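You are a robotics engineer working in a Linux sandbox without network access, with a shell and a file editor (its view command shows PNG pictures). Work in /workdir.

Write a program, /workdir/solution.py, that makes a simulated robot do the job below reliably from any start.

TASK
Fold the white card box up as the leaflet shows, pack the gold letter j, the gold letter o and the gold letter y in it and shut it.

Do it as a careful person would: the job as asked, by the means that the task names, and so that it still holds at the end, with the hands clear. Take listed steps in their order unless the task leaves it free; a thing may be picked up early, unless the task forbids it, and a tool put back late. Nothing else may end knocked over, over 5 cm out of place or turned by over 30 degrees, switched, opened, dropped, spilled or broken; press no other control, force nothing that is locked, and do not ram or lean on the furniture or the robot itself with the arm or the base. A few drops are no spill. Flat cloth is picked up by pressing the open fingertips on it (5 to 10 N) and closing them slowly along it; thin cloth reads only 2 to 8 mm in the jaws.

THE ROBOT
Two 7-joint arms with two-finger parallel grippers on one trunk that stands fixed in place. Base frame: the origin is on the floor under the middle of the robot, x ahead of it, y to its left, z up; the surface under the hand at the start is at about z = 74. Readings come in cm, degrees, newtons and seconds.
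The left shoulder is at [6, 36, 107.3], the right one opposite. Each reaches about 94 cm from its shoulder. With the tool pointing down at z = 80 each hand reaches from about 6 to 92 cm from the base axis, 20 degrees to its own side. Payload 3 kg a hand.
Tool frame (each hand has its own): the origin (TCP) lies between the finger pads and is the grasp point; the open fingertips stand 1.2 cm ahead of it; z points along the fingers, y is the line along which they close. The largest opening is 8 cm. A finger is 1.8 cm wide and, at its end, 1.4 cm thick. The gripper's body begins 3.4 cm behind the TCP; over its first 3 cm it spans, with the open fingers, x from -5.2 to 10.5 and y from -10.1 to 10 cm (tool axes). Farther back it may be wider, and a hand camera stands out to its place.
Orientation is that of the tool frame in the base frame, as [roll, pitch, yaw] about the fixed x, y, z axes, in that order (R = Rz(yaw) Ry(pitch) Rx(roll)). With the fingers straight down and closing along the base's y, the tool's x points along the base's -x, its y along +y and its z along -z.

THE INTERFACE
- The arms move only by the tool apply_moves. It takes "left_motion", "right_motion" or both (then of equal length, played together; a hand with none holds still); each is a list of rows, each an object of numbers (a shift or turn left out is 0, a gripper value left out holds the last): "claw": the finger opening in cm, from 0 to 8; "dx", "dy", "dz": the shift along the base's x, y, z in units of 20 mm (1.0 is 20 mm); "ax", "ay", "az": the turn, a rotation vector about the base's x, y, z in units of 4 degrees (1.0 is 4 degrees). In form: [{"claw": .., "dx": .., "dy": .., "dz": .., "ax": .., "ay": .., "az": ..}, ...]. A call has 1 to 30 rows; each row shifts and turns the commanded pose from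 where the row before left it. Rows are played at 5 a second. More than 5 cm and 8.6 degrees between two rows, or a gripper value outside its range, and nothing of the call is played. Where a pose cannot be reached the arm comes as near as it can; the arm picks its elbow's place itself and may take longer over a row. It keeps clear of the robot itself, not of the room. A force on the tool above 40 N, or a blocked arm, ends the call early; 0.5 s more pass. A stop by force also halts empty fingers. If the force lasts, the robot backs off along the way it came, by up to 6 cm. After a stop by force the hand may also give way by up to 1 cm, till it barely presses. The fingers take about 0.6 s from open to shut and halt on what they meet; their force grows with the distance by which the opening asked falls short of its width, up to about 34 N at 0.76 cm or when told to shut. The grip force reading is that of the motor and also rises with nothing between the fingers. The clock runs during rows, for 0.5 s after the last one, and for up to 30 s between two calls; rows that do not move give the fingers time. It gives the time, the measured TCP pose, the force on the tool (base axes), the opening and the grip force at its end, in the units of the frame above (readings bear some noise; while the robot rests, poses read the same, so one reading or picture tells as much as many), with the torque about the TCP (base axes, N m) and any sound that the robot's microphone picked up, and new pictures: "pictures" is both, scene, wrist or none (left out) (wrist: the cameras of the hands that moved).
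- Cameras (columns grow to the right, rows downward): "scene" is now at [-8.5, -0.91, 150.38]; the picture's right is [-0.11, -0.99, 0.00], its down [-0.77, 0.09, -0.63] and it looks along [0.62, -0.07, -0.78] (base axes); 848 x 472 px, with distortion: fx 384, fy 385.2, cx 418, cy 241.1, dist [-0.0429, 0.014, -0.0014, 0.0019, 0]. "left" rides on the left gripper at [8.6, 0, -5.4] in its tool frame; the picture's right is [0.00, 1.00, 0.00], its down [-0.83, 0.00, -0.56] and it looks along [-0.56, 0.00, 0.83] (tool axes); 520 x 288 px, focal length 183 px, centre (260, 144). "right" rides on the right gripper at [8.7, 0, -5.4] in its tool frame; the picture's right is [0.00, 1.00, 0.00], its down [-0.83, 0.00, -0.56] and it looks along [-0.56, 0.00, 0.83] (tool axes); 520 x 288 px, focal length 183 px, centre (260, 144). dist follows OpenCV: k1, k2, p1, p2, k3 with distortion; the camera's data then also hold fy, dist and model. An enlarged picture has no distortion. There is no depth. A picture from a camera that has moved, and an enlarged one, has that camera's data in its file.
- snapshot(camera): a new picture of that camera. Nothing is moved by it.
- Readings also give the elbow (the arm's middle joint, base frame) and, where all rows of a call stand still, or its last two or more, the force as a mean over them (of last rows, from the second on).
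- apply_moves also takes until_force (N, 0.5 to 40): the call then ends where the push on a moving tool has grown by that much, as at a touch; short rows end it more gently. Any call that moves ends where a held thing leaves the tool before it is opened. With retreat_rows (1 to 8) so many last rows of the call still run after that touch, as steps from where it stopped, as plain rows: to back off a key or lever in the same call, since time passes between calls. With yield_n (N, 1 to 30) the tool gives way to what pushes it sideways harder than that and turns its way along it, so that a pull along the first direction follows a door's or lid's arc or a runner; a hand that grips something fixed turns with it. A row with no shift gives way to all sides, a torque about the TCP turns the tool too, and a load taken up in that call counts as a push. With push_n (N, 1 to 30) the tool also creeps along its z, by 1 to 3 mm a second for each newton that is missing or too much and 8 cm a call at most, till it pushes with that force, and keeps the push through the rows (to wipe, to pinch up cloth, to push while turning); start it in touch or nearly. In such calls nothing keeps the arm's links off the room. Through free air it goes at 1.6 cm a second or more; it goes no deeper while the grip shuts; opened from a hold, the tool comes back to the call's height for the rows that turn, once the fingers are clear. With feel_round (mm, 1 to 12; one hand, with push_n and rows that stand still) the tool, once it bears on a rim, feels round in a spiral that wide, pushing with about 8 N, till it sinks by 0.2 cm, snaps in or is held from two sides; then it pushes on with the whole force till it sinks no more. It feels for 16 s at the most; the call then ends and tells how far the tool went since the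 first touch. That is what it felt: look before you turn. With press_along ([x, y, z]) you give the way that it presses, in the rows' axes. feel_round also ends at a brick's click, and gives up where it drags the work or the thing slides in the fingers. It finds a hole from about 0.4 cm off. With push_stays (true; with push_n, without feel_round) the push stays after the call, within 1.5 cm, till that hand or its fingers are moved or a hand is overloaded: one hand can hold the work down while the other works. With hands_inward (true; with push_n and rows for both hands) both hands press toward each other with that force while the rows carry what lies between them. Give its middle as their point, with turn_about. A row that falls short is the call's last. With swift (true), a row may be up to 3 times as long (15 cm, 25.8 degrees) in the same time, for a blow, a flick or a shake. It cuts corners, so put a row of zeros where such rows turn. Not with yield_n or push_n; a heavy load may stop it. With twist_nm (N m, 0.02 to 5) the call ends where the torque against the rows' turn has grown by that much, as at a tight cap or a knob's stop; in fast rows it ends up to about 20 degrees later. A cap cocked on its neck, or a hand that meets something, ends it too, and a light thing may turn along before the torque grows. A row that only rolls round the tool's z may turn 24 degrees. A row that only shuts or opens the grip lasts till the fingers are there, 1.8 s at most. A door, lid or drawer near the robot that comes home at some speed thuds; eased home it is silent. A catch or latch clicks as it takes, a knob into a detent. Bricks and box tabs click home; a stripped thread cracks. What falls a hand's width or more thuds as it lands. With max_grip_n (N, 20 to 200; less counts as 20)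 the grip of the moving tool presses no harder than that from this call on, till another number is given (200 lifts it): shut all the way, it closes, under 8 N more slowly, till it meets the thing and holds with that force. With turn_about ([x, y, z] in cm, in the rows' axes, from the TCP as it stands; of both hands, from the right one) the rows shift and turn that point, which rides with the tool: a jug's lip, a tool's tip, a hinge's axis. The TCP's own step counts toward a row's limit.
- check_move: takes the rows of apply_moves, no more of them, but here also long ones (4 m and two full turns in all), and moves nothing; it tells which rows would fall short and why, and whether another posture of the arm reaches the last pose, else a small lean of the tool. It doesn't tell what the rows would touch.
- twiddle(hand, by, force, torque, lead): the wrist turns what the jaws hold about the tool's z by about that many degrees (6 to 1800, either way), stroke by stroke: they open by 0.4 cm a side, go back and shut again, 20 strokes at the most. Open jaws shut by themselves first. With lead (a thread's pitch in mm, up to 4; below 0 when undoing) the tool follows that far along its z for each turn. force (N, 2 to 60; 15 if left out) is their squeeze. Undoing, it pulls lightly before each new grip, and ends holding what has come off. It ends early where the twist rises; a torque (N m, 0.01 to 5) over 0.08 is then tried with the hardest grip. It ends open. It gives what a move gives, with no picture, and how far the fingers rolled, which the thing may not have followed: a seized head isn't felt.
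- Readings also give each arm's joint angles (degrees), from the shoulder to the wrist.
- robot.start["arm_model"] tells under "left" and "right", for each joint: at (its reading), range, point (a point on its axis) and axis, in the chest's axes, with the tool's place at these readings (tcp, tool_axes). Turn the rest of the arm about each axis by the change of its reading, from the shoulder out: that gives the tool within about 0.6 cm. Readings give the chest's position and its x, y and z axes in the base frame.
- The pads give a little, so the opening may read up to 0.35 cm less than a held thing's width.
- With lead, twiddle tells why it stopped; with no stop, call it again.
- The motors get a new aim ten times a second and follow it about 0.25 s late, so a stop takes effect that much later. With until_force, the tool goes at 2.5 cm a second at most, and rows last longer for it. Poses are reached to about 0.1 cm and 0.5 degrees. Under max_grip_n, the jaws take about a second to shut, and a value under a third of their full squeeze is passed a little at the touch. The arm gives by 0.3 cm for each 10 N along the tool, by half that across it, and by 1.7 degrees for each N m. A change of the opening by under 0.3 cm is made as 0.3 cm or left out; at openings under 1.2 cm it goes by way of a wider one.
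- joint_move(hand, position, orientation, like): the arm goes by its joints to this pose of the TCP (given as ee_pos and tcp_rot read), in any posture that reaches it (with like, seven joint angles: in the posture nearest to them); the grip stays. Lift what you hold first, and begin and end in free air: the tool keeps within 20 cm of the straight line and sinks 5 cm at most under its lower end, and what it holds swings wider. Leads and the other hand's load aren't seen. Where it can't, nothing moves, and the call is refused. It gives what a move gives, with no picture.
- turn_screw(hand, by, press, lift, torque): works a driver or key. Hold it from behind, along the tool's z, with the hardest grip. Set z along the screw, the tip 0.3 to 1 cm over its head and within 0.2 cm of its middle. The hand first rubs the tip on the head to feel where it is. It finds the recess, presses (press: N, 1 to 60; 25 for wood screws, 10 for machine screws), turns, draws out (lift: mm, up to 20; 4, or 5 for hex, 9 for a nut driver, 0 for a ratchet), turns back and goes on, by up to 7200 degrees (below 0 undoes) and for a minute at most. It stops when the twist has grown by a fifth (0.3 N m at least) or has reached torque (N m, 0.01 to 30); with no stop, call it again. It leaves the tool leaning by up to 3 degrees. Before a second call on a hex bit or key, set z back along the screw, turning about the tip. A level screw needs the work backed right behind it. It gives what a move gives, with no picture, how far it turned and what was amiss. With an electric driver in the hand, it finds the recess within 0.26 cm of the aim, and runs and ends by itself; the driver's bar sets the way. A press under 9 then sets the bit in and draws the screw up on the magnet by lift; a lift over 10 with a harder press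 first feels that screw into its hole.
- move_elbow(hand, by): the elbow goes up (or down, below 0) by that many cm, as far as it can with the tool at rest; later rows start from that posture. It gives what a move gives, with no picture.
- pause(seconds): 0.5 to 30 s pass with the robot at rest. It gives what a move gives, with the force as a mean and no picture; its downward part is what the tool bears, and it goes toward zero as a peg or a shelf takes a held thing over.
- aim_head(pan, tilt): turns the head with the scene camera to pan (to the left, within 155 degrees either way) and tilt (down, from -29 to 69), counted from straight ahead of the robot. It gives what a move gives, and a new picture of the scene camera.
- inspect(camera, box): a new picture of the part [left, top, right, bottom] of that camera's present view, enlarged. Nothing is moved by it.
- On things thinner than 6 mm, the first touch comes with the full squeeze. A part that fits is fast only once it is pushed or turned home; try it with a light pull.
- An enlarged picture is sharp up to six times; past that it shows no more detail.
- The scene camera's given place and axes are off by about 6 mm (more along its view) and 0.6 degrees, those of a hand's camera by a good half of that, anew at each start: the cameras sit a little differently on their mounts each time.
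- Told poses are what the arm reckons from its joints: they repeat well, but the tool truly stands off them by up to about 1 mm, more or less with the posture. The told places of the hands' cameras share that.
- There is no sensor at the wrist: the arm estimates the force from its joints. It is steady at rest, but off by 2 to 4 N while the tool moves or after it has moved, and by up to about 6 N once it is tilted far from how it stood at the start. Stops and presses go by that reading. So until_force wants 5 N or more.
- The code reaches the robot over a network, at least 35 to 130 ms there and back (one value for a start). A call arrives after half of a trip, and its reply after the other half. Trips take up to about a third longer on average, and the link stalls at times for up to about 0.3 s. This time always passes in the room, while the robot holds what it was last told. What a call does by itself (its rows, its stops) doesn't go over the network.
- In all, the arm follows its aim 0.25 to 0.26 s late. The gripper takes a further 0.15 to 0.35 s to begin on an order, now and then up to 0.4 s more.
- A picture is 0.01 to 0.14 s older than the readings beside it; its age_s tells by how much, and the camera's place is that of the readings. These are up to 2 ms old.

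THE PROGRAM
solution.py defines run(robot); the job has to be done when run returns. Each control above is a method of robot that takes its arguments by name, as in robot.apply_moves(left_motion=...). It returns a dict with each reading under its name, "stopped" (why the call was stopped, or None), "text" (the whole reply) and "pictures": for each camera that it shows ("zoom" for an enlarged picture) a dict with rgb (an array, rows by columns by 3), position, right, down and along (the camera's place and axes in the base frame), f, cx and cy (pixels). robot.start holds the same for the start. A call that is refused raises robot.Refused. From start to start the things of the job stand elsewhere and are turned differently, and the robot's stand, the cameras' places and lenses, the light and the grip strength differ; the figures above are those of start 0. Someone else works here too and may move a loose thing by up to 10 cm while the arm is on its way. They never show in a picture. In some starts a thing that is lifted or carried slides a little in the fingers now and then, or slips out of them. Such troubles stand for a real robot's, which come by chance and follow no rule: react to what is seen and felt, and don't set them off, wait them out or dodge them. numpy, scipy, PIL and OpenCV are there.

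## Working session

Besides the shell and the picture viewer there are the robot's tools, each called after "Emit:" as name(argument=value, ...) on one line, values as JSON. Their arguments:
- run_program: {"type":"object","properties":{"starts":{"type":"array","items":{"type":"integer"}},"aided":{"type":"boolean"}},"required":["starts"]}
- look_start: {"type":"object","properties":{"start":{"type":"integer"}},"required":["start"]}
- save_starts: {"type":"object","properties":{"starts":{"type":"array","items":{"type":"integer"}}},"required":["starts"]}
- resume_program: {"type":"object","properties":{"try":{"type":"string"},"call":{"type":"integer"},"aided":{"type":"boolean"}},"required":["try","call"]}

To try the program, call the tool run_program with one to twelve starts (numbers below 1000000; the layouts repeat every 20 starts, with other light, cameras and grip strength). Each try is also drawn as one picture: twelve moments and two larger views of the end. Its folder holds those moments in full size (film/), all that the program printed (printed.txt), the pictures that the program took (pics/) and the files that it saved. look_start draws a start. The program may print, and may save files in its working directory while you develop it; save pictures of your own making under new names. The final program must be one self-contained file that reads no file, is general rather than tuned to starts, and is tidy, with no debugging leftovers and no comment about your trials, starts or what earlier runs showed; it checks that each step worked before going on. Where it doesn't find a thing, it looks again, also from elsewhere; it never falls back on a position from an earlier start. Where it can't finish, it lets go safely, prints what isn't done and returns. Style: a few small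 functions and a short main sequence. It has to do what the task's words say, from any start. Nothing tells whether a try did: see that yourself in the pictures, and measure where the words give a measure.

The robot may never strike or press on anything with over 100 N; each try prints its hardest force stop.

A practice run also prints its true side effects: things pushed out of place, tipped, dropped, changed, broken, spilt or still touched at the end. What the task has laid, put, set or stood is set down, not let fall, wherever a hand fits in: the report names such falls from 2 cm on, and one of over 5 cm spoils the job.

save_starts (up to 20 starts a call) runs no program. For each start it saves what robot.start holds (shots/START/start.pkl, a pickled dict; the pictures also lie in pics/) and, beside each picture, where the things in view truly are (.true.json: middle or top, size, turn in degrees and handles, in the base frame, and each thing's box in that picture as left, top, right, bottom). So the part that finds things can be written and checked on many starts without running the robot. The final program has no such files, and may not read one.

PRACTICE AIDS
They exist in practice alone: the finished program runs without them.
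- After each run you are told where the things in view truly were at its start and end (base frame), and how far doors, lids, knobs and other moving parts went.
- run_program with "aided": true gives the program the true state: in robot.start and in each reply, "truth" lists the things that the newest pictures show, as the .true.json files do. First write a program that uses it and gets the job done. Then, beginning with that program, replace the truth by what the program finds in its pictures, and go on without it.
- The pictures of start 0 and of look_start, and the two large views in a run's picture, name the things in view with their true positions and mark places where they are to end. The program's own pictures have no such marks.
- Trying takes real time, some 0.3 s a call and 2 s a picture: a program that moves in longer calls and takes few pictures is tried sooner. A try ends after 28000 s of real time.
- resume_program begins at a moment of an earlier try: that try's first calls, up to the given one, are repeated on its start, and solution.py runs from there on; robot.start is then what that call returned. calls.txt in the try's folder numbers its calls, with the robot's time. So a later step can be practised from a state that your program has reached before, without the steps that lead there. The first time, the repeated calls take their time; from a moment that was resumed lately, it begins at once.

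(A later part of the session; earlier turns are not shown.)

```bash
cd /workdir; cat dev/st1.py dev/st2.py
```

```text
TIP=np.array([[x,y,0] for x in(-.9,.9) for y in(-1.35,1.35)])
def reach(R,n): return (R.apply(TIP)@n).max()
def finger(p,R,n=None,claw=0):
    """closed fingertip: lowest point at p.z, foremost point along horizontal n at p"""
    p=np.array(p,float)+Z*reach(R,-Z)
    if n is not None: p=p-n*reach(R,n)
    return p-R.apply([0,0,1.2]),R,claw
def against(h,e1,e2,deg,r,R):
    t=np.radians(deg); d=np.cos(t)*e1+np.sin(t)*e2; n=np.cos(t)*e2-np.sin(t)*e1
    return np.array(h,float)+r*d-(.15+reach(R,n))*n-R.apply([0,0,1.2]),R,0
def up(w,dz): return (w[0]+Z*dz,*w[1:])
def pin(b,h,u,v,R,G=8,low=(.9,0,1.2)):
    P=lambda z:(tip([u,v,z],R,low),R,G)
    b.move(**{h:[P(7),P(.8)]},quiet=True)
    b.move(**{h:P(-.6)},until_force=6,step=.15,quiet=True)
    b.move(**{h:b.B(h)},push_n=25,push_stays=True,press_along=[0,0,-1],hold=6,quiet=True)
def rise(b,h,z):
    b.cmd[h]=b.meas(h); p,R=b.B(h); b.move(**{h:([p[0],p[1],z],R)},quiet=True)
def touch(b,h,P,z0=.5,z1=-1.6):
    b.move(**{h:P(z0)},quiet=True)
    b.move(**{h:P(z1)},until_force=6,step=.15,quiet=True)
    return b.B(h)[0][2]-P(0)[0][2]
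def shift(b,d):
    R=ori(0,-10); P=lambda u,z:(tip([u,-3,z],R,(.9,0,1.2)),R,8)
    b.move(right=P(14.7,7),quiet=True)
    z=touch(b,'right',lambda z:P(14.7,z))+.04
    b.move(right=[P(14.7,z),P(14-d,z),P(14.7-d,z),P(14.7-d,2)],step=.4,quiet=True)
    b.O=b.O+b.F.apply([-d,0,0])
def lift_side(b,h,s,v,lv=0):
    def P(u,z,lean=-6): return finger([s*u,v,z],ori(15,s*lean,lv),-s*X)
    b.move(**{h:[P(14.7,7),P(14.7,2)]},quiet=True)
    z=max(touch(b,h,lambda z:P(14.7,z))+.06,-.6)
    b.move(**{h:P(14.7,z)},quiet=True)
    b.move(**{h:P(13.2,z)},until_force=7,step=.1,quiet=True)
    e=s*(b.B(h)[0][0]-P(0,0)[0][0]); print('board %.2f edge %.2f'%(z,e))
    r=5.35-.2
    b.move(**{h:[P(e-5.35+r*np.cos(t),z+r*np.sin(t)) for t in np.radians(np.arange(0,61,6))]},step=.6,hold=1)
    b.move(**{h:[P(e-1.3,5),P(e+.5,5),P(e+.5,7)]},step=2,quiet=True)
def overfold(b,h,s,v):
    R=lambda lean:ori(10,s*(lean/2-7),-8)
    P=lambda u,z,lean:finger([s*u,v,z],R(lean),-s*X)
    A=lambda a,lean:against([s*8.65,v,.15],s*X,Z,a,3.8,R(lean))
    b.move(**{h:[P(14.6,7.5,0),P(14.6,1.3,0)]},quiet=True)
    b.move(**{h:[P(13.4,1.4,0),P(12.7,2.4,2),P(11.4,3.6,4),P(10.1,4.2,6),A(95,8),A(110,10),A(125,12),A(135,14),up(A(147,15),-.4)]},step=.7,hold=3)
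    b.note(b.robot.pause(seconds=6)); print(b.force(h)); b.wrist(h)
    b.move(**{h:[A(120,12),up(A(95,8),.5),P(10.5,7.5,5)]},step=1.5,quiet=True)
def sides(b):
    RL=ori(-90,0,20)
    d=np.clip(b.O[0]-50,0,5)
    if d>1: shift(b,d); rise(b,'right',8)
    pin(b,'left',-8,5.5,RL)
    lift_side(b,'right',1,3,0); b.wrist('right')
    rise(b,'left',9)
    b.move(right=[([12,-7,10],ori(10)),([-11,-5,12],ori(20,12))],left=[([-6,14,9],RL),([3,14,9],RL)],quiet=True)
    pin(b,'left',3.5,6,ori(-110,0,15))
    lift_side(b,'right',-1,3,0); b.wrist('right')
    rise(b,'left',8); pin(b,'left',0,17,ori(-90,0,18))
    for s in(-1,1): overfold(b,'right',s,2); b.wrist('right')
END={'left':1,'right':-1}
def across(h,lu=0): return ori(-90,lu,22) if h=='left' else ori(90,lu,-12)
def pinch(b,h,s):
    P=lambda z,g,u=0:(np.array([s*(8.65+u),END[h]*4.5,z]),across(h),g)
    b.move(**{h:[P(10,4,.8),P(4.2,4,.8)]},quiet=True)
    b.move(**{h:P(4.2,0)},hold=4,step=.3)
    b.move(**{h:b.B(h)},push_n=18,push_stays=True,press_along=[0,0,-1],hold=5)
def let_go(b,h):
    b.cmd[h]=b.meas(h); p,R=b.B(h); o=X*np.sign(p[0])*.8
    b.move(**{h:[(p,R,4),(p+o,R),(p+o+Z*.01,R),(p+o+Z*6,R)]},quiet=True)
def ear(b,h,s,top=150):
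    t=END[h]; A=lambda a:against([s*8.65,t*7.83,3.7],t*Y,-s*X,a,3.9,across(h,-8*s))
    b.move(**{h:[up(A(-18),5),A(-18)]},quiet=True)
    b.move(**{h:[A(a) for a in np.linspace(-5,top,10)]},step=1,hold=4); b.note(b.robot.pause(seconds=4)); b.wrist(h)
    b.move(**{h:[A(110),A(80),A(60),up(A(60),5)]},step=2,quiet=True); b.wrist(h)
def ears(b):
    for s in(-1,1):
        pinch(b,'right',s)
        rise(b,'left',9) if s<0 else let_go(b,'left')
        ear(b,'left',s)
        pinch(b,'left',s); let_go(b,'right')
        ear(b,'right',s)
    pinch(b,'right',1); let_go(b,'left')
def peel(b,h,hinge,out,length,R,top,clear=.06):
    """friction lift: hinge point, outward direction, flap length"""
    P=lambda d,z:finger(np.array(hinge)+out*d+Z*z,R,-out)
    b.move(**{h:[P(length+.7,7),P(length+.7,2)]},quiet=True)
    z=max(touch(b,h,lambda z:P(length+.7,z))+clear,-.6)
    b.move(**{h:P(length+.7,z)},quiet=True)
    b.move(**{h:P(length-.8,z)},until_force=7,step=.1,quiet=True)
    e=(b.B(h)[0]-P(length,0)[0])@out; print('board %.2f edge %.2f'%(z,e))
    r=length-.2; A=lambda t,r=r:P(e+r*np.cos(np.radians(t)),z+r*np.sin(np.radians(t)))
    b.move(**{h:[A(t) for t in np.arange(0,top+1,6)]},step=.6,hold=1); b.wrist(h)
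    b.move(**{h:[A(top,length+1),P(length+1,length+1)]},step=2,quiet=True)
    return e
def straddle(u,v,z,lean,gap):
    """inner finger's pad corner at (v,z)"""
    R=ori(0,0,lean); return np.array([u,v,z])-R.apply([0,-gap/2,1.2]),R,gap
def front(b):
    h='left'
    peel(b,h,[1.5,13.8,0],Y,5.45,ori(-15,0,-4),84)
    R=ori(0); T=lambda v,z,g:(np.array([0,v,z]),R,g)
    C=lambda a,g=0:T(8.15+5.31*np.cos(np.radians(a)),4.3+5.31*np.sin(np.radians(a)),g)
    b.move(left=[T(17.6,8,4),T(17.6,3.4,4),T(16.6,3.4,4),T(14.8,5,4),T(12.4,5,4)],step=1,quiet=True)
    b.move(left=[T(12.4,4.3,4),C(0,1.5),C(0)],step=1,hold=3)
    b.move(left=[C(a) for a in np.linspace(10,88,8)],step=.7,hold=12); b.wrist(h)
    b.move(left=[C(75),C(60),C(52),C(52,3),up(C(52,3),.01),up(C(52,3),5)],step=1,quiet=True); b.wrist(h)
def roll(b,u=-4.2,dbg=True):
    h='left'
    def S(v,z,lean,gap,claw=None):
        R=ori(0,0,lean); return np.array([u,v,z])-R.apply([0,gap/2,1.2]),R,gap if claw is None else claw
    for way in([S(19,10,28,4.8),S(19,4.6,28,4.8),S(14,4,38,4.8),S(11,3.9,40,4.8)],[S(9.4,3.9,40,4.8),S(8.45,3.9,40,4.8)],
       [S(8.45,3.2,30,4.5),S(8.45,3,20,4.2),S(8.45,2.8,10,3.8),S(8.45,2.4,5,3.2)],[S(8.45,1.3,4,3.2),S(8.4,1.3,4,2.2)],[S(8.35,1.3,4,1.6,0)],[S(8.35,1.4,-3,1,0)],[S(8.45,1.5,-10,1.1,0)]):
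        b.move(left=way,step=1,hold=3)
        if dbg: b.wrist(h)
    b.move(left=[S(8.45,1.5,-10,1.1,2.5),S(8.3,3,0,.9,2.5)],hold=1); b.wrist(h)
```

```bash
cd /workdir; cat dev/st3.py dev/st4.py
```

```text
def hold_wall(b,h,s,v,R):
    P=lambda z,g:(np.array([s*8.65,v,z]),R,g)
    b.move(**{h:[P(10,3),P(4.2,3)]},quiet=True)
    b.move(**{h:P(4.2,0)},hold=4,step=.3)
def cs(a): return np.cos(np.radians(a)),np.sin(np.radians(a))
def press(b,h,n=18): b.move(**{h:b.B(h)},push_n=n,push_stays=True,press_along=[0,0,-1],hold=5,quiet=True)
def hold_front(b):
    R=ori(0,-12); P=lambda z,g:(np.array([-4.2,7.85,z]),R,g)
    b.move(left=P(4.2,3),quiet=True); b.move(left=P(4.2,0),hold=4,step=.3)
def on_flap(H,phi,g,r=2.9):
    c,s=cs(phi); return np.array(H)+r*np.array([0,-c,s]),ori(0,0,phi-90),g
def chain(a,phi,g=0,r=2.9,u=5):
    c,s=cs(a); return on_flap(np.array([u,-8.15,.15])+(20.59-.25*min(1,a/30))*np.array([0,-c,s]),phi,g,r)
def take_flap(b):
    h='right'; G=on_flap; C=chain
    E=np.array([0,8.3,0]); tilt=lambda t,p:E+rv(X,-t).apply(p-E); b.cmd['left']=b.meas('left'); p0,R0=b.B('left')
    L=lambda t:(tilt(t,p0),rv(X,-t)*R0)
    H=tilt(12,np.array([5,-28.74,.15]))
    b.move(left=[L(4),L(8),L(12)],step=.7)
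    b.move(right=[G(H+[0,-8,8],60,8),G(H+[0,-6,0],32,8)],quiet=True); b.move(right=G(H,32,8),step=1.5,quiet=True)
    b.move(right=G(H,32,0),hold=4); b.wrist(h)
    b.move(left=[L(6),L(0)],right=[G((H+C(20,0,0,0)[0])/2,34,0),C(20,36)],step=.5); press(b,'left')
def raise_lid(b,top=98):
    h='right'; C=chain
    take_flap(b)
    b.move(right=[C(a,min(a+12,90)) for a in np.linspace(25,top,14)],step=2,hold=12); b.wrist(h)
    b.move(right=[C(a,min(a+12,90)) for a in np.linspace(top,58,6)],step=2)
    b.move(right=[C(58,70,6),C(58,70,6,2.91),C(58,70,6,9)],step=2,quiet=True); b.wrist(h)
def fold_flap(b):
    h='right'; C=chain
    take_flap(b)
    b.move(right=[C(15,70),C(12,90),C(12,110),C(12,127)],step=1,hold=15); b.wrist(h)
    b.move(right=[C(a,127) for a in np.linspace(15,62,8)],step=2,hold=12); b.wrist(h)
    b.move(right=[C(52,118),C(42,108),C(42,108,6),C(42,108,6,2.91),C(42,108,6,9)],step=2,quiet=True); b.wrist(h)
def lid_frame(bw,lid):
    c,s=cs(bw); O=np.array([0,-8.15-5.32*c,.15+5.32*s]); c,s=cs(bw+lid)
    return O,np.array([0,-c,s]),np.array([0,s,c])
def wing(b,side,bw=34,lid=7,psi=26,t0=35):
    h='right'; O,S,N=lid_frame(bw,lid); out=side*X; cp,sp=cs(psi)
    def T(theta,g,back=0,under=0):
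        c,s=cs(theta); w=c*out+s*N; z=-(cp*S+sp*w); x=sp*S-cp*w
        return O+out*8.2+S*(11.5+back)+w*2.8+under*(s*out-c*N),Rot.from_matrix(np.c_[x,np.cross(z,x),z]),g
    b.move(right=[up(T(80,8,7),3),T(t0,8,7,1.3)],quiet=True); b.move(right=T(t0,8,0,1.3),step=2,quiet=True)
    b.move(right=[T(t0,5),T(t0,0)],hold=3,step=.5); b.wrist(h)
    b.move(right=[T(t,0) for t in(45,55,65,75,85,95,103)],step=1,hold=8); b.wrist(h)
    b.move(right=[T(90,0),T(75,0),T(70,4),T(70,4,.01),up(T(80,4,7),3)],step=2,quiet=True); b.wrist(h)
def crease_wing(b,side,start=50):
    h='right'
    def P(a,gam,g,lean,dz=0):
        """inner finger's far corner on the lid, a inside the hinge"""
        c,s=cs(gam); R=ori(90,-side*lean,gam/3); y=R.apply(Y); y=y*np.sign(y[0])*side
        p=np.array([side*(8.2-a),-8.15-16*c,.3+16*s+dz])
        return p+y*(g/2+1.35)-R.apply(Z)*1.2,R,g
    b.move(right=[up(P(5,start,8,6),6)],quiet=True)
    b.move(right=[P(5,a,8,6,.8) for a in np.linspace(start,0,7)]+[P(6.2,0,8,6,.6)],step=2); b.wrist(h)
    z=touch(b,h,lambda z:P(6.2,0,8,6,z))-.55; print('z',z)
    for G in(((7,12),(6,17),(5,20)),((4,20),(3,20),(2.4,20))):
        b.move(right=[P(6.2,0,g,l,z) for g,l in G],step=.25,hold=2); b.wrist(h)
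    b.note(b.robot.pause(seconds=5)); b.wrist(h)
    b.move(right=[P(6.2,0,2.4,20,.6),P(6.2,0,5,20,.6),P(5,0,8,10,.6),P(5,0,8,10,.61)],step=1,quiet=True); b.wrist(h)
    b.move(right=[P(5,a,8,6,.8) for a in(12,24,36)]+[up(P(5,36,8,6),6)],step=2,quiet=True); b.wrist(h)
def corner(v,z,lean,x,yaw,u=0,g=8):
    """open fingertips, their edge at tool x placed on (v,z)"""
    R=ori(yaw,0,lean); return np.array([u,v,z])-R.apply([x,0,1.2]),R,g
def press_wall(b):
    P=lambda z:corner(7.8,z,48,.9,-90)
    b.move(left=P(9),quiet=True)
    z=touch(b,'left',lambda z:P(5.7+z),.8,-1); print('wall top',z)
    b.move(left=b.B('left'),push_n=15,push_stays=True,press_along=[0,0,-1],hold=5)
def lift_lid(b):
    h='right'; C=chain
    b.move(right=[C(8,75,6,9),C(8,72,6)],quiet=True); b.move(right=C(8,72,0),hold=4); b.wrist(h)
    b.move(right=[C(a,min(a+64,140)) for a in np.linspace(15,92,12)],step=2,hold=20); b.wrist(h)
    b.move(right=[C(a,a+62) for a in(75,65,55)]+[C(55,117,7),C(55,117,7,2.91),C(55,117,7,10)],step=2,quiet=True); b.wrist(h)
def on_lid(alpha,s=3.5,lean=-45):
    c,n=cs(alpha); return corner(-8.15+s*c-.15*n,5.47+s*n+.15*c,lean,-.9 if alpha>-lean else .9,90)
def push_lid(b):
    h='right'; P=lambda v,z:corner(v,z,-45,-.9,90)
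    b.move(right=[(np.array([2,-33,26]),ori(45,0,-10),8),P(-36,10),P(-26,7)],quiet=True); b.wrist(h)
    b.move(right=[P(-8.15-17.6*cs(a)[0],17.6*cs(a)[1]) for a in np.linspace(26,90,9)],step=1.5); b.wrist(h)
    b.move(right=[P(-8.3,7.3)],step=1,hold=10); b.wrist(h)
    for A in((90,75,60),(50,),(42,),(33,)):
        b.move(right=[on_lid(a) for a in A],step=.4,hold=2); b.wrist(h)
def on_flap_face(alpha,f,r):
    c,s=cs(alpha); p,R,_=against([0,-8.15+15.27*c,5.47+15.27*s],np.array([0,c,s]),np.array([0,s,-c]),f,r,ori(-90,0,22)); return p,R,8
def tuck(b):
    b.cmd['left']=b.meas('left'); F=on_flap_face
    b.move(left=[corner(8.3,6.3,48,.9,-90),corner(13,7,48,.9,-90),corner(13,14,30,.9,-90)],quiet=True); b.wrist('left')
    b.move(right=on_lid(24),step=.3); b.wrist('left')
    b.move(left=[F(24,f,3.6) for f in(40,60,75,90,100,108)],step=.8,hold=1); b.wrist('left')
    for a,f,r in((18,108,3.6),(13,104,2.5)):
        b.move(left=F(a,f,r),right=on_lid(a),step=.4,hold=1); b.wrist('left')
    P=lambda v,z:corner(v,z,22,.9,-90)
    b.move(left=[P(10,7),P(10,11),P(5.5,11)],quiet=True); b.wrist('left')
    b.move(left=P(5.5,5.2),until_force=15,step=.3); b.wrist('left')
    b.cmd['right']=b.meas('right'); b.move(right=up(b.B('right'),6),quiet=True); rise(b,'left',14); b.wrist('left')
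```

```bash
cd /workdir; cat src/a_model.py src/b_vision.py; cat dev/t1.py
```

```text
"""Fold the card mailer box, pack the letters j, o and y in it, and shut it.

Lengths are in cm and angles in degrees. Work is planned in the box's frame: the origin lies on the
board under the middle of the box's floor, u (X) points away from the robot, v (Y) points from the
back wall with the lid to the front wall, and Z is up. A side is FAR (+u) or NEAR (-u).
"""
import re

import cv2
import numpy as np
from scipy.ndimage import map_coordinates
from scipy.spatial.transform import Rotation

X, Y, Z = np.eye(3)
FAR, NEAR = 1, -1
FRONT, BACK = 1, -1
SIDES = (FAR, NEAR)
TABLE_HEIGHT = 74.0


class Trouble(Exception):
    """A step did not go as it should."""


def turn(axis, degrees):
    return Rotation.from_rotvec(np.radians(degrees) * np.asarray(axis, float))


def swing(start, end, degrees):
    """The unit vector that is turned from the direction start toward the direction end."""
    return np.cos(np.radians(degrees)) * start + np.sin(np.radians(degrees)) * end


# ---------------------------------------------------------------- the blank

HALF_CARD = 0.15
SIDE_U, WALL_V, EAR_V, LID_U = 8.65, 8.15, 7.83, 8.2
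WALL, LID, FLAP = 5.32, 15.27, 4.41
LID_V = -WALL_V - WALL


def blank_panels():
    """name: (parent, direction away from the hinge, flat outline that starts on the hinge)."""
    def band(v0, u0, v1, u1):
        return [(-u0, v0), (u0, v0), (u1, v1), (-u1, v1)]

    panels = {
        'floor': (None, Y, band(-WALL_V, SIDE_U, WALL_V, SIDE_U)),
        'front': ('floor', Y, band(WALL_V, 8.8, 13.46, 8.8)),
        'rim': ('front', Y, band(13.46, 8.4, 14.16, 8.4)),
        'inner': ('rim', Y, band(14.16, 8.4, 19.25, 8.15)),
        'back': ('floor', -Y, band(-WALL_V, 8.8, LID_V, 8.8)),
        'lid': ('back', -Y, band(LID_V, LID_U, LID_V - LID, LID_U)),
        'flap': ('lid', -Y, band(LID_V - LID, 7.7, LID_V - LID - FLAP, 6.55)),
    }
    wing = [(0.7, 0), (0.85, 0.9), (1.5, 1.7), (2.6, 2.7), (3.8, 3.5), (5.5, 4.45), (12.8, 4.45), (14.5, 0)]
    ear = [(9.0, EAR_V), (13.8, EAR_V), (13.8, 11.8), (12.8, 13.8), (9.0, 13.8)]
    for s in SIDES:
        side = [(SIDE_U, -EAR_V), (14.0, -EAR_V), (14.0, EAR_V), (SIDE_U, EAR_V)]
        panels['side', s] = ('floor', s * X, [(s * u, v) for u, v in side])
        panels['wing', s] = ('lid', s * X, [(s * (LID_U + d), LID_V - a) for a, d in wing])
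        for end in (FRONT, BACK):
            panels['ear', s, end] = (('side', s), end * Y, [(s * u, end * v) for u, v in ear])
    return {name: (parent, out, np.array([(u, v, HALF_CARD) for u, v in outline]))
            for name, (parent, out, outline) in panels.items()}


def outline_samples(outline):
    """Points along a flat outline and their outward normals."""
    points, normals = [], []
    for a, b in zip(outline, np.roll(outline, -1, axis=0)):
        length = np.linalg.norm(b - a)
        normal = np.cross(b - a, Z) / length
        count = int(length / 0.7)
        for i in range(count):
            points.append(a + (b - a) * (i + 0.5) / count)
            normals.append(normal * np.sign(normal @ (a - outline.mean(axis=0))))
    return np.array(points), np.array(normals)


PANELS = blank_panels()
EDGES = {name: outline_samples(outline) for name, (_, _, outline) in PANELS.items()}


def placements(shape):
    """(rotation matrix, shift) of each panel in the base frame, for a pose and fold angles."""
    placed = {None: (turn(Z, shape['yaw']).as_matrix(), np.array([shape['x'], shape['y'], shape['z']]))}
    for name, (parent, out, outline) in PANELS.items():
        fold = cv2.Rodrigues(np.radians(shape.get(name, 0.0)) * np.array([out[1], -out[0], 0]))[0]
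        matrix, shift = placed[parent]
        placed[name] = matrix @ fold, shift + matrix @ (outline[0] - fold @ outline[0])
    return placed


# ---------------------------------------------------------------- vision

class View:
    """One picture; maps points of the base frame to its pixels."""

    def __init__(self, camera, picture):
        self.camera, self.picture = camera, picture
        self.rgb = picture['rgb'].astype(np.float32)
        self.axes = np.array([picture[k] for k in ('right', 'down', 'along')])
        self.eye = np.array(picture['position'])

    def pixels(self, points, shape):
        """shape[camera, 0..5] is the error of the camera's mount: a shift and a turn."""
        error = np.array([shape.get((self.camera, i), 0.0) for i in range(6)])
        local = ((points - self.eye) @ self.axes.T - error[:3]) @ cv2.Rodrigues(np.radians(error[3:]))[0]
        depth = np.maximum(local[..., 2], 1e-3)
        x, y = np.clip(local[..., 0] / depth, -3, 3), np.clip(local[..., 1] / depth, -3, 3)
        k1, k2, p1, p2, k3 = self.picture.get('dist', np.zeros(5))
        r2 = x * x + y * y
        radial = 1 + r2 * (k1 + r2 * (k2 + r2 * k3))
        x, y = (x * radial + 2 * p1 * x * y + p2 * (r2 + 2 * x * x),
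                y * radial + 2 * p2 * x * y + p1 * (r2 + 2 * y * y))
        f = self.picture['f']
        return np.stack([self.picture['cx'] + f * x, self.picture['cy'] + self.picture.get('fy', f) * y], -1) - 0.5

    def colours(self, pixels):
        """Red, green and blue at these pixels; nan outside the picture."""
        at = [pixels[..., 1], pixels[..., 0]]
        return [map_coordinates(self.rgb[..., c], at, order=1, cval=np.nan) + 3 for c in range(3)]


def hidden(points, eye, placed):
    """Which points lie behind a panel of the box."""
    covered = np.zeros(len(points), bool)
    for name, (rim, normals) in EDGES.items():
        matrix, shift = placed[name]
        start, ends = (eye - shift) @ matrix, (points - shift) @ matrix
        share = (HALF_CARD - start[2]) / (ends[:, 2] - start[2])
        hits = start + share[:, None] * (ends - start)
        inside = (hits @ normals.T < (rim * normals).sum(axis=1)).all(axis=1)
        covered |= inside & (share > 0) & (share < 0.999)
    return covered


def edge_points(view, placed, names):
    """The rims of the panels' faces that look toward the camera, and their outward normals."""
    points, normals = [], []
    for name in names:
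        matrix, shift = placed[name]
        rim = EDGES[name][0] @ matrix.T + shift
        points.append(rim + HALF_CARD * matrix[:, 2] * np.sign(matrix[:, 2] @ (view.eye - rim[0])))
        normals.append(EDGES[name][1] @ matrix.T)
    return np.vstack(points), np.vstack(normals)


def match_edges(view, shape, names, span):
    """Looks within span cm of each rim point for the step from white card to brown wood or cut edge.

    Returns the pixels found, the normals in the picture, and which points are visible and matched.
    """
    placed = placements(shape)
    points, normals = edge_points(view, placed, names)
    pixels = view.pixels(points, shape)
    along = view.pixels(points + 0.1 * normals, shape) - pixels
    across = np.zeros_like(along)
    tangents = np.vstack([np.cross(Z, EDGES[name][1]) @ placed[name][0].T for name in names])
    tangent = view.pixels(points + 0.1 * tangents, shape) - pixels
    across[:, 0], across[:, 1] = tangent[:, 1], -tangent[:, 0]
    across /= np.linalg.norm(across, axis=1, keepdims=True) + 1e-9
    width = (across * along).sum(axis=1) * 10
    across *= np.sign(width)[:, None]
    scale = view.picture['f'] / np.maximum((points - view.eye) @ view.axes[2], 1)
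    step = np.maximum(span * scale / 10, 0.15)[:, None]
    offsets = step * np.arange(-10, 11)
    inner, outer = (view.colours(pixels[:, None] + (offsets + d)[..., None] * across[:, None]) for d in (-1, 1))
    drop = np.nan_to_num((inner[2] - 0.5 * inner[0]) - (outer[2] - 0.5 * outer[0]))
    tint = np.nan_to_num(np.log(inner[2] / inner[0] * outer[0] / outer[2]))
    best = np.argmax(drop * (tint > 0.1) * np.exp(-np.linspace(-0.8, 0.8, 21) ** 2), axis=1)
    rows, peak = np.arange(len(best)), np.clip(best, 1, 19)
    before, top, after = (drop[rows, peak + d] for d in (-1, 0, 1))
    fine = np.clip((after - before) / np.maximum(4 * top - 2 * before - 2 * after, 1e-6), -1, 1)
    found = pixels + (step[:, 0] * (peak - 10 + fine))[:, None] * across
    visible = np.isfinite(inner[0][:, 10]) & (np.abs(width) > 0.6) & ~hidden(points, view.eye, placed)
    matched = visible & (best == peak) & (tint[rows, peak] > 0.13) & (top > 6)
    return found, across, visible, matched


def fit(views, shape, spreads, spans=(0.8, 0.4, 0.25, 0.2)):
    """Adjusts the entries of shape that spreads names, each within its spread, to the edges seen.

    Returns the new shape and the number of edge points that agree with it.
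    """
    keys = list(spreads)
    sigma = np.array([spreads[k] for k in keys])
    values = start = np.array([shape.get(k, 0.0) for k in keys])

    def shaped(values):
        return {**shape, **dict(zip(keys, values))}

    def misses(values, matches):
        trial = shaped(values)
        placed = placements(trial)
        return np.concatenate([((view.pixels(edge_points(view, placed, PANELS)[0], trial) - found) * across).sum(axis=1)[good]
                               for view, (found, across, _, good) in zip(views, matches)])

    for span in spans:
        matches = [match_edges(view, shaped(values), PANELS, span) for view in views]
        miss = misses(values, matches)
        slopes = np.stack([(misses(values + 0.01 * d, matches) - miss) / 0.01 for d in np.diag(sigma)], axis=1)
        change = np.zeros(len(keys))
        for tolerance in np.geomspace(1 + 3 * span, 0.5, 8):
            weights = 1 / (1 + ((miss + slopes @ change) / tolerance) ** 2) ** 2
            change = -np.linalg.solve(slopes.T * weights @ slopes + np.eye(len(keys)),
                                      slopes.T * weights @ miss + (values - start) / sigma)
        values = values + change * sigma
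    return shaped(values), int((np.abs(miss + slopes @ change) < 0.7).sum())


def plan_grid(centre, half, cell):
    """Base-frame points of a level grid round centre; rows run along x and columns along y."""
    xs, ys = (np.arange(-h, h + cell / 2, cell) for h in half)
    return centre + xs[:, None, None] * X + ys[None, :, None] * Y


def search_blank(view, height):
    """The pose at which the flat blank's outline best parts white card from wood in the picture."""
    cell, half = 0.5, 40
    grid = plan_grid(np.array([60, -5, height]), (80, 100), cell)
    red, _, blue = view.colours(view.pixels(grid, {}))
    tint = np.clip(np.log(blue / red), -1, 0.1)
    tint = np.nan_to_num(tint, nan=np.nanmedian(tint)).astype(np.float32)
    results = []
    for yaw in range(-30, 31, 2):
        card = np.zeros((int(2 * half / cell) + 1,) * 2, np.uint8)
        for _, _, outline in PANELS.values():
            corners = (turn(Z, yaw).apply(outline)[:, 1::-1] + half) / cell
            cv2.fillConvexPoly(card, np.round(corners).astype(np.int32), 1)
        disc = cv2.getStructuringElement(cv2.MORPH_ELLIPSE, (7, 7))
        within, around = card - cv2.erode(card, disc), cv2.dilate(card, disc) - card
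        pattern = (within / within.sum() - around / around.sum()).astype(np.float32)
        _, score, _, (column, row) = cv2.minMaxLoc(cv2.matchTemplate(tint, pattern, cv2.TM_CCORR))
        x, y, _ = grid[row, column] + half * (X + Y)
        results.append((score, {'x': x, 'y': y, 'z': height, 'yaw': float(yaw)}))
    return max(results, key=lambda result: result[0])


import pickle,json,time,sys
exec(open('src/a_model.py').read()+open('src/b_vision.py').read())
for s in range(20):
    st=pickle.load(open(f'shots/{s}/start.pkl','rb')); T={t['name']:t for t in json.load(open(f'shots/{s}/pics/000_scene.true.json'))['things']}['white card box']
    v=View('scene',st['pictures']['scene']); t=time.time()
    sc,sh=search_blank(v,75.2); t1=time.time()
    f,n=fit([v],sh,{'x':2,'y':2,'yaw':3},(1.2,.6,.4))
    e=lambda h:'%5.1f %5.1f %5.1f'%(h['x']-T['centre'][0],h['y']-T['centre'][1],h['yaw']-(T['yaw']%360-180))
    print(s,'%.2f'%sc,e(sh),'|',e(f),n,'%.1f %.1f'%(t1-t,time.time()-t1))
```

View /workdir/start0/pics/000_scene.png

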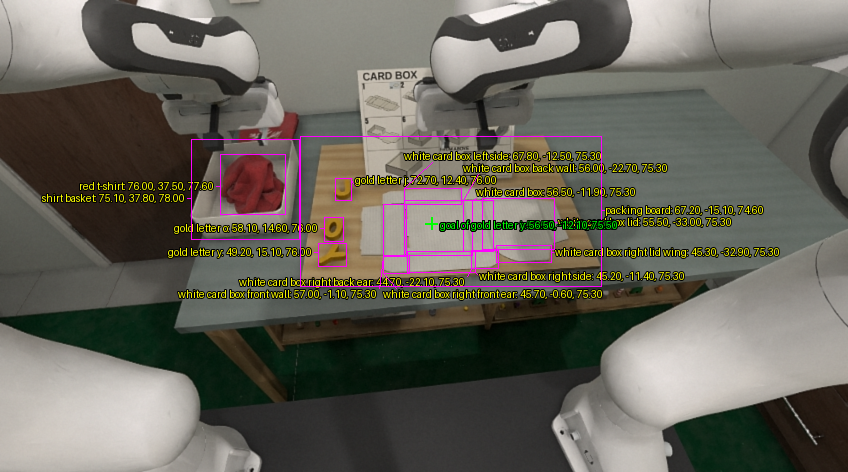

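```bash
cd /workdir; ls runs | tail -12; ls runs/058_start0 runs/058_start0/pics | head -60; cat dev/mont.py; cat dev/fake.py dev/kin.py dev/coll.py; python3 -c "
import json
T=json.load(open('shots/0/pics/000_scene.true.json'))
print(T.keys())
for t in T['things']: print(t)
" | cut -c1-330
```

```text
047_start12
048_start0
049_start0
050_start0
051_start0
052_start0
053_start0
054_start0
055_start0
056_start0
057_start0
058_start0
runs/058_start0:
calls.txt
film
film.png
pics
printed.txt
solution.py

runs/058_start0/pics:
267_right.json
267_right.png
269_right.json
269_right.png
271_right.json
271_right.png
273_right.json
273_right.png
276_right.json
276_right.png
278_right.json
278_right.png
280_right.json
280_right.png
282_right.json
282_right.png
284_left.json
284_left.png
286_left.json
286_left.png
288_left.json
288_left.png
290_left.json
290_left.png
292_left.json
292_left.png
294_left.json
294_left.png
296_left.json
296_left.png
299_left.json
299_left.png
302_scene.json
302_scene.png
303_zoom.json
303_zoom.png
305_zoom.json
305_zoom.png
import sys,cv2,numpy as np,glob
# mont.py run cols scale [first last | list]
run=sorted(glob.glob(f'/workdir/runs/{sys.argv[1]}*'))[0]; cols=int(sys.argv[2]); sc=float(sys.argv[3])
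fs=[f for f in sorted(glob.glob(run+'/pics/*.png')) if '000_' not in f.split('/')[-1]]
if len(sys.argv)>4:
    sel=sys.argv[4]
    if sel=='film': fs=sorted(glob.glob(run+'/film/*.png'))
    elif sel[0].isalpha(): fs=[f for f in fs if sel in f.split('/')[-1]]
    else:
        ids=[]
        for t in sel.split(','):
            a=t.split('-'); ids+=list(range(int(a[0]),int(a[-1])+1))
        fs=[f for f in fs if int(f.split('/')[-1][:3]) in ids]
W,H=int(848*sc),int(475*sc); ims=[]
for f in fs:
    im=cv2.imread(f); k=min(W/im.shape[1],H/im.shape[0]); im=cv2.resize(im,None,fx=k,fy=k,interpolation=cv2.INTER_AREA)[:H,:W]
    o=np.zeros((H,W,3),'u1'); o[:im.shape[0],:im.shape[1]]=im; cv2.putText(o,f.split('/')[-1][:-4],(3,14),0,.45,(0,255,255),1); ims.append(o)
ims+=[np.zeros((H,W,3),'u1')]*(-len(ims)%cols)
cv2.imwrite('/tmp/m.png',np.vstack([np.hstack(ims[i:i+cols]) for i in range(0,len(ims),cols)])); print(len(fs))
import sys,io,contextlib,json,importlib.util,traceback
sys.path.insert(0,'/workdir/dev')
from coll import *
def truth(i):
    T={}
    for c in ('scene','left','right'):
        for t in json.load(open(f'/workdir/shots/{i}/pics/000_{c}.true.json'))['things']: T[t['name']]=t
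    return T
class Fake:
    class Refused(Exception): pass
    def __init__(s,i):
        s.S=pickle.load(open(f'/workdir/shots/{i}/start.pkl','rb')); s.T=truth(i); s.n=0; s.log=[]
        s.q={h:np.array(s.S[h+'_joint angles']) for h in READY}; s.g={h:8 for h in READY}
        s.pose={h:(np.array(s.S[h+'_ee_pos']),Rot.from_euler('xyz',s.S[h+'_tcp_rot'],degrees=True)) for h in READY}
        b=s.T['white card box']; F=rv(Z,b['yaw']-180); c=np.array([*b['centre'][:2],75.2])+F.apply([26.4,-2.6,0]); yaw=b['yaw']-180
        if 'box leaflet' in s.T: c=np.array([*s.T['box leaflet']['centre'][:2],75.2]); yaw=s.T['box leaflet']['yaw']+90
        s.leaf=(c,rv(Z,yaw)); s.start=dict(s.reply(),pictures=dict(s.S['pictures'],zoom=None))
    def reply(s,stopped=None):
        r=dict(stopped=stopped,text='',clock=s.n,truth=list(s.T.values()),pictures=dict(s.S['pictures'],zoom=None))
        for h in READY:
            r.update({h+'_ee_pos':s.pose[h][0].tolist(),h+'_tcp_rot':s.pose[h][1].as_euler('xyz',degrees=True).tolist(),h+'_contact_force':[0,0,0],h+'_finger_gap':s.g[h],h+'_joint angles':s.q[h].tolist(),h+'_elbow':[0,0,0]})
        return r
    def joint_move(s,hand,position,orientation,like=None):
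        s.pose[hand]=(np.array(position,float),Rot.from_euler('xyz',orientation,degrees=True)); s.q[hand]=ik(hand,like if like is not None else s.q[hand],*s.pose[hand])[0]; return s.reply()
    def apply_moves(s,left_motion=None,right_motion=None,until_force=None,**k):
        s.n+=1; rows={h:m for h,m in(('left',left_motion),('right',right_motion)) if m}; N=len(next(iter(rows.values())))
        if until_force: N=max(1,int(N*.48))
        fr=[f for f in traceback.extract_stack() if 'solution' in f.filename and f.name not in('move','run','both','go')]; tag=f'{fr[0].name}:{fr[0].lineno}' if fr else 'run'
        acc=0
        for i in range(N):
            for h,m in rows.items():
                r=m[i]; d=np.array([r.get(k,0) for k in('dx','dy','dz')])*2; a=np.array([r.get(k,0) for k in('ax','ay','az')])*4
                s.pose[h]=(s.pose[h][0]+d,Rot.from_rotvec(a,degrees=True)*s.pose[h][1]); s.g[h]=r.get('claw',s.g[h]); acc+=np.linalg.norm(d)+np.linalg.norm(a)*.3
            if acc<4 and i<N-1: continue
            acc=0
            for h in rows:
                s.q[h],e=ik(h,s.q[h],*s.pose[h],n=12); q=s.q[h]; rg=np.array(M[h]['range']); lim=np.minimum(q-rg[:,0],rg[:,1]-q); P=fk(h,q)[2]
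                s.log.append(('reach',71.9-np.linalg.norm(P[4]-P[0])-(e*30 if e>.01 else 0),tag+h[0])); s.log.append(('joint',lim.min(),tag+h[0]+str(lim.argmin()+1)))
                S_,na=spheres(h,q,gap=s.g[h]); S_[:,:3]+=0; L=s.leaf[1].inv().apply(S_[:,:3]-s.leaf[0]); L[:,0]+=26.4
                t=np.clip(((L[:,0]-17)*.485+L[:,2]*.874),0,30.3); near=np.c_[17+.485*t,np.clip(L[:,1],-21,21),.874*t]
                s.log.append(('leaf',(np.linalg.norm(L-near,axis=1)*np.where((L[:,0]>near[:,0]+.01)&(L[:,2]<26)&(abs(L[:,1])<21),-1,1)-S_[:,3]).min(),tag+h[0]))
            c,w=clear(s.q['left'],s.q['right'],gl=s.g['left'],gr=s.g['right'],who=True); s.log.append(('arms',c,tag+w))
        return s.reply('as much as was asked' if until_force else None)
    def __getattr__(s,k): return lambda *a,**kw:s.reply()
if __name__=='__main__':
    sp=importlib.util.spec_from_file_location('solution','/workdir/solution.py'); m=importlib.util.module_from_spec(sp); sp.loader.exec_module(m)
    for i in map(int,sys.argv[1:] or (10,3,16,13,12,15,4,0)):
        f=Fake(i)
        with contextlib.redirect_stdout(io.StringIO()): m.run(f)
        out=[]
        for k,th in(('arms',2),('leaf',1.2),('reach',1),('joint',5)):
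            L={}
            for kk,v,t in f.log:
                if kk==k: L[t]=min(v,L.get(t,99))
            L=sorted((v,t) for t,v in L.items()); out.append(k+' '+' '.join(f'{v:.1f}@{t}' for j,(v,t) in enumerate(L[:4]) if j==0 or v<th))
        print(i,' | '.join(out))
import numpy as np,pickle,sys
sys.path.insert(0,'/workdir/dev')
from lib import *
S=pickle.load(open('/workdir/shots/0/start.pkl','rb')); M=S['arm_model']; C=np.array([0,0,107.32])
def fk(h,q):
    m=M[h]; R=np.eye(3); t=C.copy(); P=[];A=[]
    for i in range(7):
        p=np.array(m['point'][i]); a=np.array(m['axis'][i]); a=a/np.linalg.norm(a)
        P.append(R@p+t); A.append(R@a)
        Ri=Rot.from_rotvec(a*np.radians(q[i]-m['at'][i])).as_matrix()
        t=t+R@(p-Ri@p); R=R@Ri
    return R@np.array(m['tcp'])+t, Rot.from_matrix(R@np.array(m['tool_axes']).T), np.array(P),np.array(A)
def swivel(h,P):
    s,e,w=P[0],P[3],P[4]; n=(w-s)/np.linalg.norm(w-s); up=Z-n*(Z@n); up/=np.linalg.norm(up); side=np.cross(up,n)*(1 if h=='left' else -1)
    return np.degrees(np.arctan2((e-s)@side,(e-s)@up))
def ik(h,q,p,R,sw=None,n=60):
    q=np.array(q,float)
    for _ in range(n):
        p0,R0,P,A=fk(h,q)
        e=np.r_[(p-p0)/30,(R*R0.inv()).as_rotvec()]; Jm=np.vstack([np.cross(A,p0-P).T/30,A.T])
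        if sw is not None:
            s0=swivel(h,P); g=[(swivel(h,fk(h,q+.1*np.eye(7)[i])[2])-s0)/.1 for i in range(7)]
            e=np.r_[e,np.radians(sw-s0)*.5]; Jm=np.vstack([Jm,np.array(g)*.5])
        if np.linalg.norm(e)<1e-4: break
        e*=min(1,.1/np.linalg.norm(e))
        q+=np.degrees(Jm.T@np.linalg.solve(Jm@Jm.T+1e-4*np.eye(len(e)),e))
    return q,np.linalg.norm(e)
if __name__=='__main__':
    for h,q,p in(('left',[-7,67,65,111,-71,60,89],[50,16,98]),('right',[-29,77,67,89,-81,64,60],[50,-30,98])):
        f=fk(h,q); print(h,f[0],f[2][3],swivel(h,f[2]))
        for sw in (None,40,50,60):
            q2,e=ik(h,q,np.array(p,float),DOWN,sw); f=fk(h,q2); print('  ',np.round(q2),round(e,4),f[2][3],round(swivel(h,f[2])))
from kin import *
def line(a,b,r,n=None):
    n=n or max(2,int(np.linalg.norm(b-a)/2.5)+1); return np.c_[np.linspace(a,b,n),np.full(n,r)]
def boxpts(lo,hi,r=.8):
    ax=[np.linspace(l+r,h-r,max(2,int((h-l)/2)+1)) for l,h in zip(lo,hi)]
    g=np.stack(np.meshgrid(*ax),-1).reshape(-1,3); return np.c_[g,np.full(len(g),r)]
HAND=np.vstack([boxpts((-2,-10.2,-6),(2,10.2,-3.4)),boxpts((-3,-10.2,-10),(3,10.2,-6)),boxpts((-5.2,-3,-9.7),(-2,3,-5.5)),boxpts((8,-1.35,-8.3),(10.8,1.35,-5)),boxpts((3,-1,-11),(9,1,-8))])
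PAR=dict(s=1,rf=5.5,rb=3.5,ob=7.5,rw=5,r6=5,r7=4.5,margin=2)
def spheres(h,q,par=PAR,gap=8):
    p,R,P,A=fk(h,q); w=P[4]; d=A[4]*np.sign(A[4]@(w-P[3])); y=A[5]*par['s']; z=R.apply(Z); f=p-z*20.7
    arm=np.vstack([line(P[0],P[2],6.5),line(P[2],P[3],6.5),line(P[3]-A[3]*6,P[3]+A[3]*6,6),line(P[3],w-d*28,6),line(w-d*28,w-d*20,par['rf']),line(w-d*20+y*3,w-d*8+y*par['ob'],par['rb']),line(w-d*8+y*par['ob'],w+y*par['ob'],par['rb']+1),
      line(w+y*4,w-y*1,par['rw']),line(w,f,par['r6']),line(f-z*2,f+z*8,par['r7'])])
    H=np.vstack([HAND]+[boxpts((-.9,s*(gap/2+.7)-.8,-3),(.9,s*(gap/2+.7)+.8,1.2)) for s in(-1,1)])
    return np.vstack([arm,np.c_[p+R.apply(H[:,:3]),H[:,3]]]),len(arm)
def clear(ql,qr,par=PAR,gl=8,gr=8,who=False):
    a,na=spheres('left',ql,par,gl); b,nb=spheres('right',qr,par,gr)
    D=np.linalg.norm(a[:,None,:3]-b[None,:,:3],axis=2)-a[:,3,None]-b[None,:,3]
    if who:
        i,j=np.unravel_index(D.argmin(),D.shape); return D.min(),('a' if i<na else 'h')+('a' if j<nb else 'h')
    return D.min()
Q0={h:ik(h,READY[h][1],np.array(READY[h][0],float),DOWN)[0] for h in READY}
if __name__=='__main__':
    data={(56.5,-12,0):[19.2,19.2,15.8,19.7,17.1,11],(68,-19.8,6):[23.2,23,20.6,26.5,23.1,None],(62.8,-24.3,4):[22.2,22.1,18.7,22.7,19.9,16.8],(43,-17.3,0):[17.1,17.1,14.4,16.9,14.3,9.8],(47,-5.7,-6):[14.2,14.1,12.3,15.5,13,8.8]}
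    cases=[]
    for (x,y,a),D in data.items():
        O=np.array([x,y,75.2]);F=rv(Z,a)
        for (yl,ll,yr,lr),d in zip(((0,0,90,0),(0,0,180,0),(0,0,180,12),(0,-12,0,-8),(0,-20,0,-8),(0,-20,0,10)),D):
            if d is None: continue
            ur=4 if yr else 15
            ql=ik('left',Q0['left'],O+F.apply([ur-d,0,1.3]),F*ori(yl,ll))[0]
            qr=ik('right',Q0['right'],O+F.apply([10,-15,10]),F*ori(yr/2))[0]; qr=ik('right',qr,O+F.apply([ur,0,1.3]),F*ori(yr,lr))[0]
            cases.append((ql,qr))
    for s in(1,-1):
        print(s,*['%.1f%s'%clear(*c,dict(PAR,s=s),who=True) for c in cases])
dict_keys(['time_s', 'things'])
{'name': 'white card box', 'centre': [56.5, -11.9, 75.3], 'size': [17.3, 16.3, 0.3], 'yaw': 177.0, 'tilt': 0, 'foot_top_z': [75.2, 75.5], 'box': [404, 200, 472, 255]}
{'name': 'gold letter j', 'centre': [72.7, 12.4, 76.0], 'size': [4.5, 6.6, 1.6], 'yaw': -86.0, 'tilt': 0, 'foot_top_z': [75.2, 76.8], 'box': [335, 178, 351, 200]}
{'name': 'white card box inside', 'top': [56.5, -12.1, 75.5], 'size': [14.6, 12.6], 'yaw': 177.0}
{'name': 'gold letter o', 'centre': [58.1, 14.6, 76.0], 'size': [4.8, 6.5, 1.6], 'yaw': -97.0, 'tilt': 0, 'foot_top_z': [75.2, 76.8], 'box': [324, 217, 343, 241]}
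{'name': 'gold letter y', 'centre': [49.2, 15.1, 76.0], 'size': [4.8, 6.6, 1.6], 'yaw': -148.0, 'tilt': 0, 'foot_top_z': [75.2, 76.8], 'box': [318, 243, 346, 266]}
{'name': 'white card box right side', 'centre': [45.2, -11.4, 75.3], 'moves': 'turns', 'axis': [0.05, 1.0, 0.0], 'pivot': [47.9, -11.5, 75.3], 'now': -0.0, 'shut_open': [90.0, 0.0], 'box': [407, 251, 475, 272]}
{'name': 'white card box right back ear', 'centre': [44.7, -22.1, 75.3], 'handles': [[45.0, -24.4, 75.3]], 'moves': 'turns', 'axis': [-1.0, 0.05, 0.0], 'pivot': [44.8, -19.2, 75.3], 'now': 0.0, 'shut_open': [90.0, 0.0], 'box': [471, 250, 498, 268]}
{'name': 'white card box back wall', 'centre': [56.0, -22.7, 75.3], 'moves': 'turns', 'axis': [-1.0, 0.05, 0.0], 'pivot': [56.1, -20.1, 75.3], 'now': -0.0, 'shut_open': [90.0, 0.0], 'box': [463, 200, 493, 251]}
{'name': 'red t-shirt', 'centre': [76.0, 37.5, 77.6], 'corners': [[64.2, 32.8, 75.2], [72.5, 27.6, 74.6], [86.0, 44.6, 74.8], [81.1, 47.7, 74.8]], 'top_z': 85.5, 'own_corners': [[75.6, 45.4, 74.5], [76.4, 38.2, 74.5], [66.2, 32.6, 74.5], [83.7, 43.0, 74.5]], 'lies_open': 0.2, 'neck': [73.7, 29.1, 74.9], 'box': [220, 154, 285, 21
{'name': 'shirt basket', 'centre': [75.1, 37.8, 78.0], 'size': [30.0, 23.0, 8.0], 'yaw': -180.0, 'tilt': 0, 'foot_top_z': [74.0, 82.0], 'box': [191, 139, 299, 239]}
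{'name': 'white card box right front ear', 'centre': [45.7, -0.6, 75.3], 'handles': [[46.3, 1.6, 75.3]], 'moves': 'turns', 'axis': [1.0, -0.05, 0.0], 'pivot': [45.5, -3.6, 75.3], 'now': -0.0, 'shut_open': [90.0, 0.0], 'box': [383, 255, 409, 273]}
{'name': 'white card box right lid wing', 'centre': [45.3, -32.9, 75.3], 'handles': [[43.5, -34.0, 75.3]], 'moves': 'turns', 'axis': [0.05, 1.0, 0.0], 'pivot': [47.3, -32.6, 75.3], 'now': 0.0, 'shut_open': [90.0, 0.0], 'box': [496, 245, 551, 262]}
{'name': 'white card box front wall', 'centre': [57.0, -1.1, 75.3], 'moves': 'turns', 'axis': [1.0, -0.05, 0.0], 'pivot': [56.9, -3.8, 75.3], 'now': -0.0, 'shut_open': [90.0, 0.0], 'box': [383, 204, 406, 256]}
{'name': 'white card box lid', 'centre': [55.5, -33.0, 75.3], 'moves': 'turns', 'axis': [-1.0, 0.05, 0.0], 'pivot': [55.9, -25.4, 75.3], 'now': 0.0, 'shut_open': [90.0, 0.0], 'box': [482, 198, 554, 249]}
{'name': 'white card box left side', 'centre': [67.8, -12.5, 75.3], 'moves': 'turns', 'axis': [-0.05, -1.0, 0.0], 'pivot': [65.2, -12.3, 75.3], 'now': -0.0, 'shut_open': [90.0, 0.0], 'box': [404, 188, 461, 204]}
{'name': 'packing board', 'centre': [67.2, -15.1, 74.6], 'size': [72.0, 52.0, 1.2], 'yaw': -93.0, 'tilt': 0, 'foot_top_z': [74.0, 75.2], 'box': [300, 136, 601, 286]}
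```

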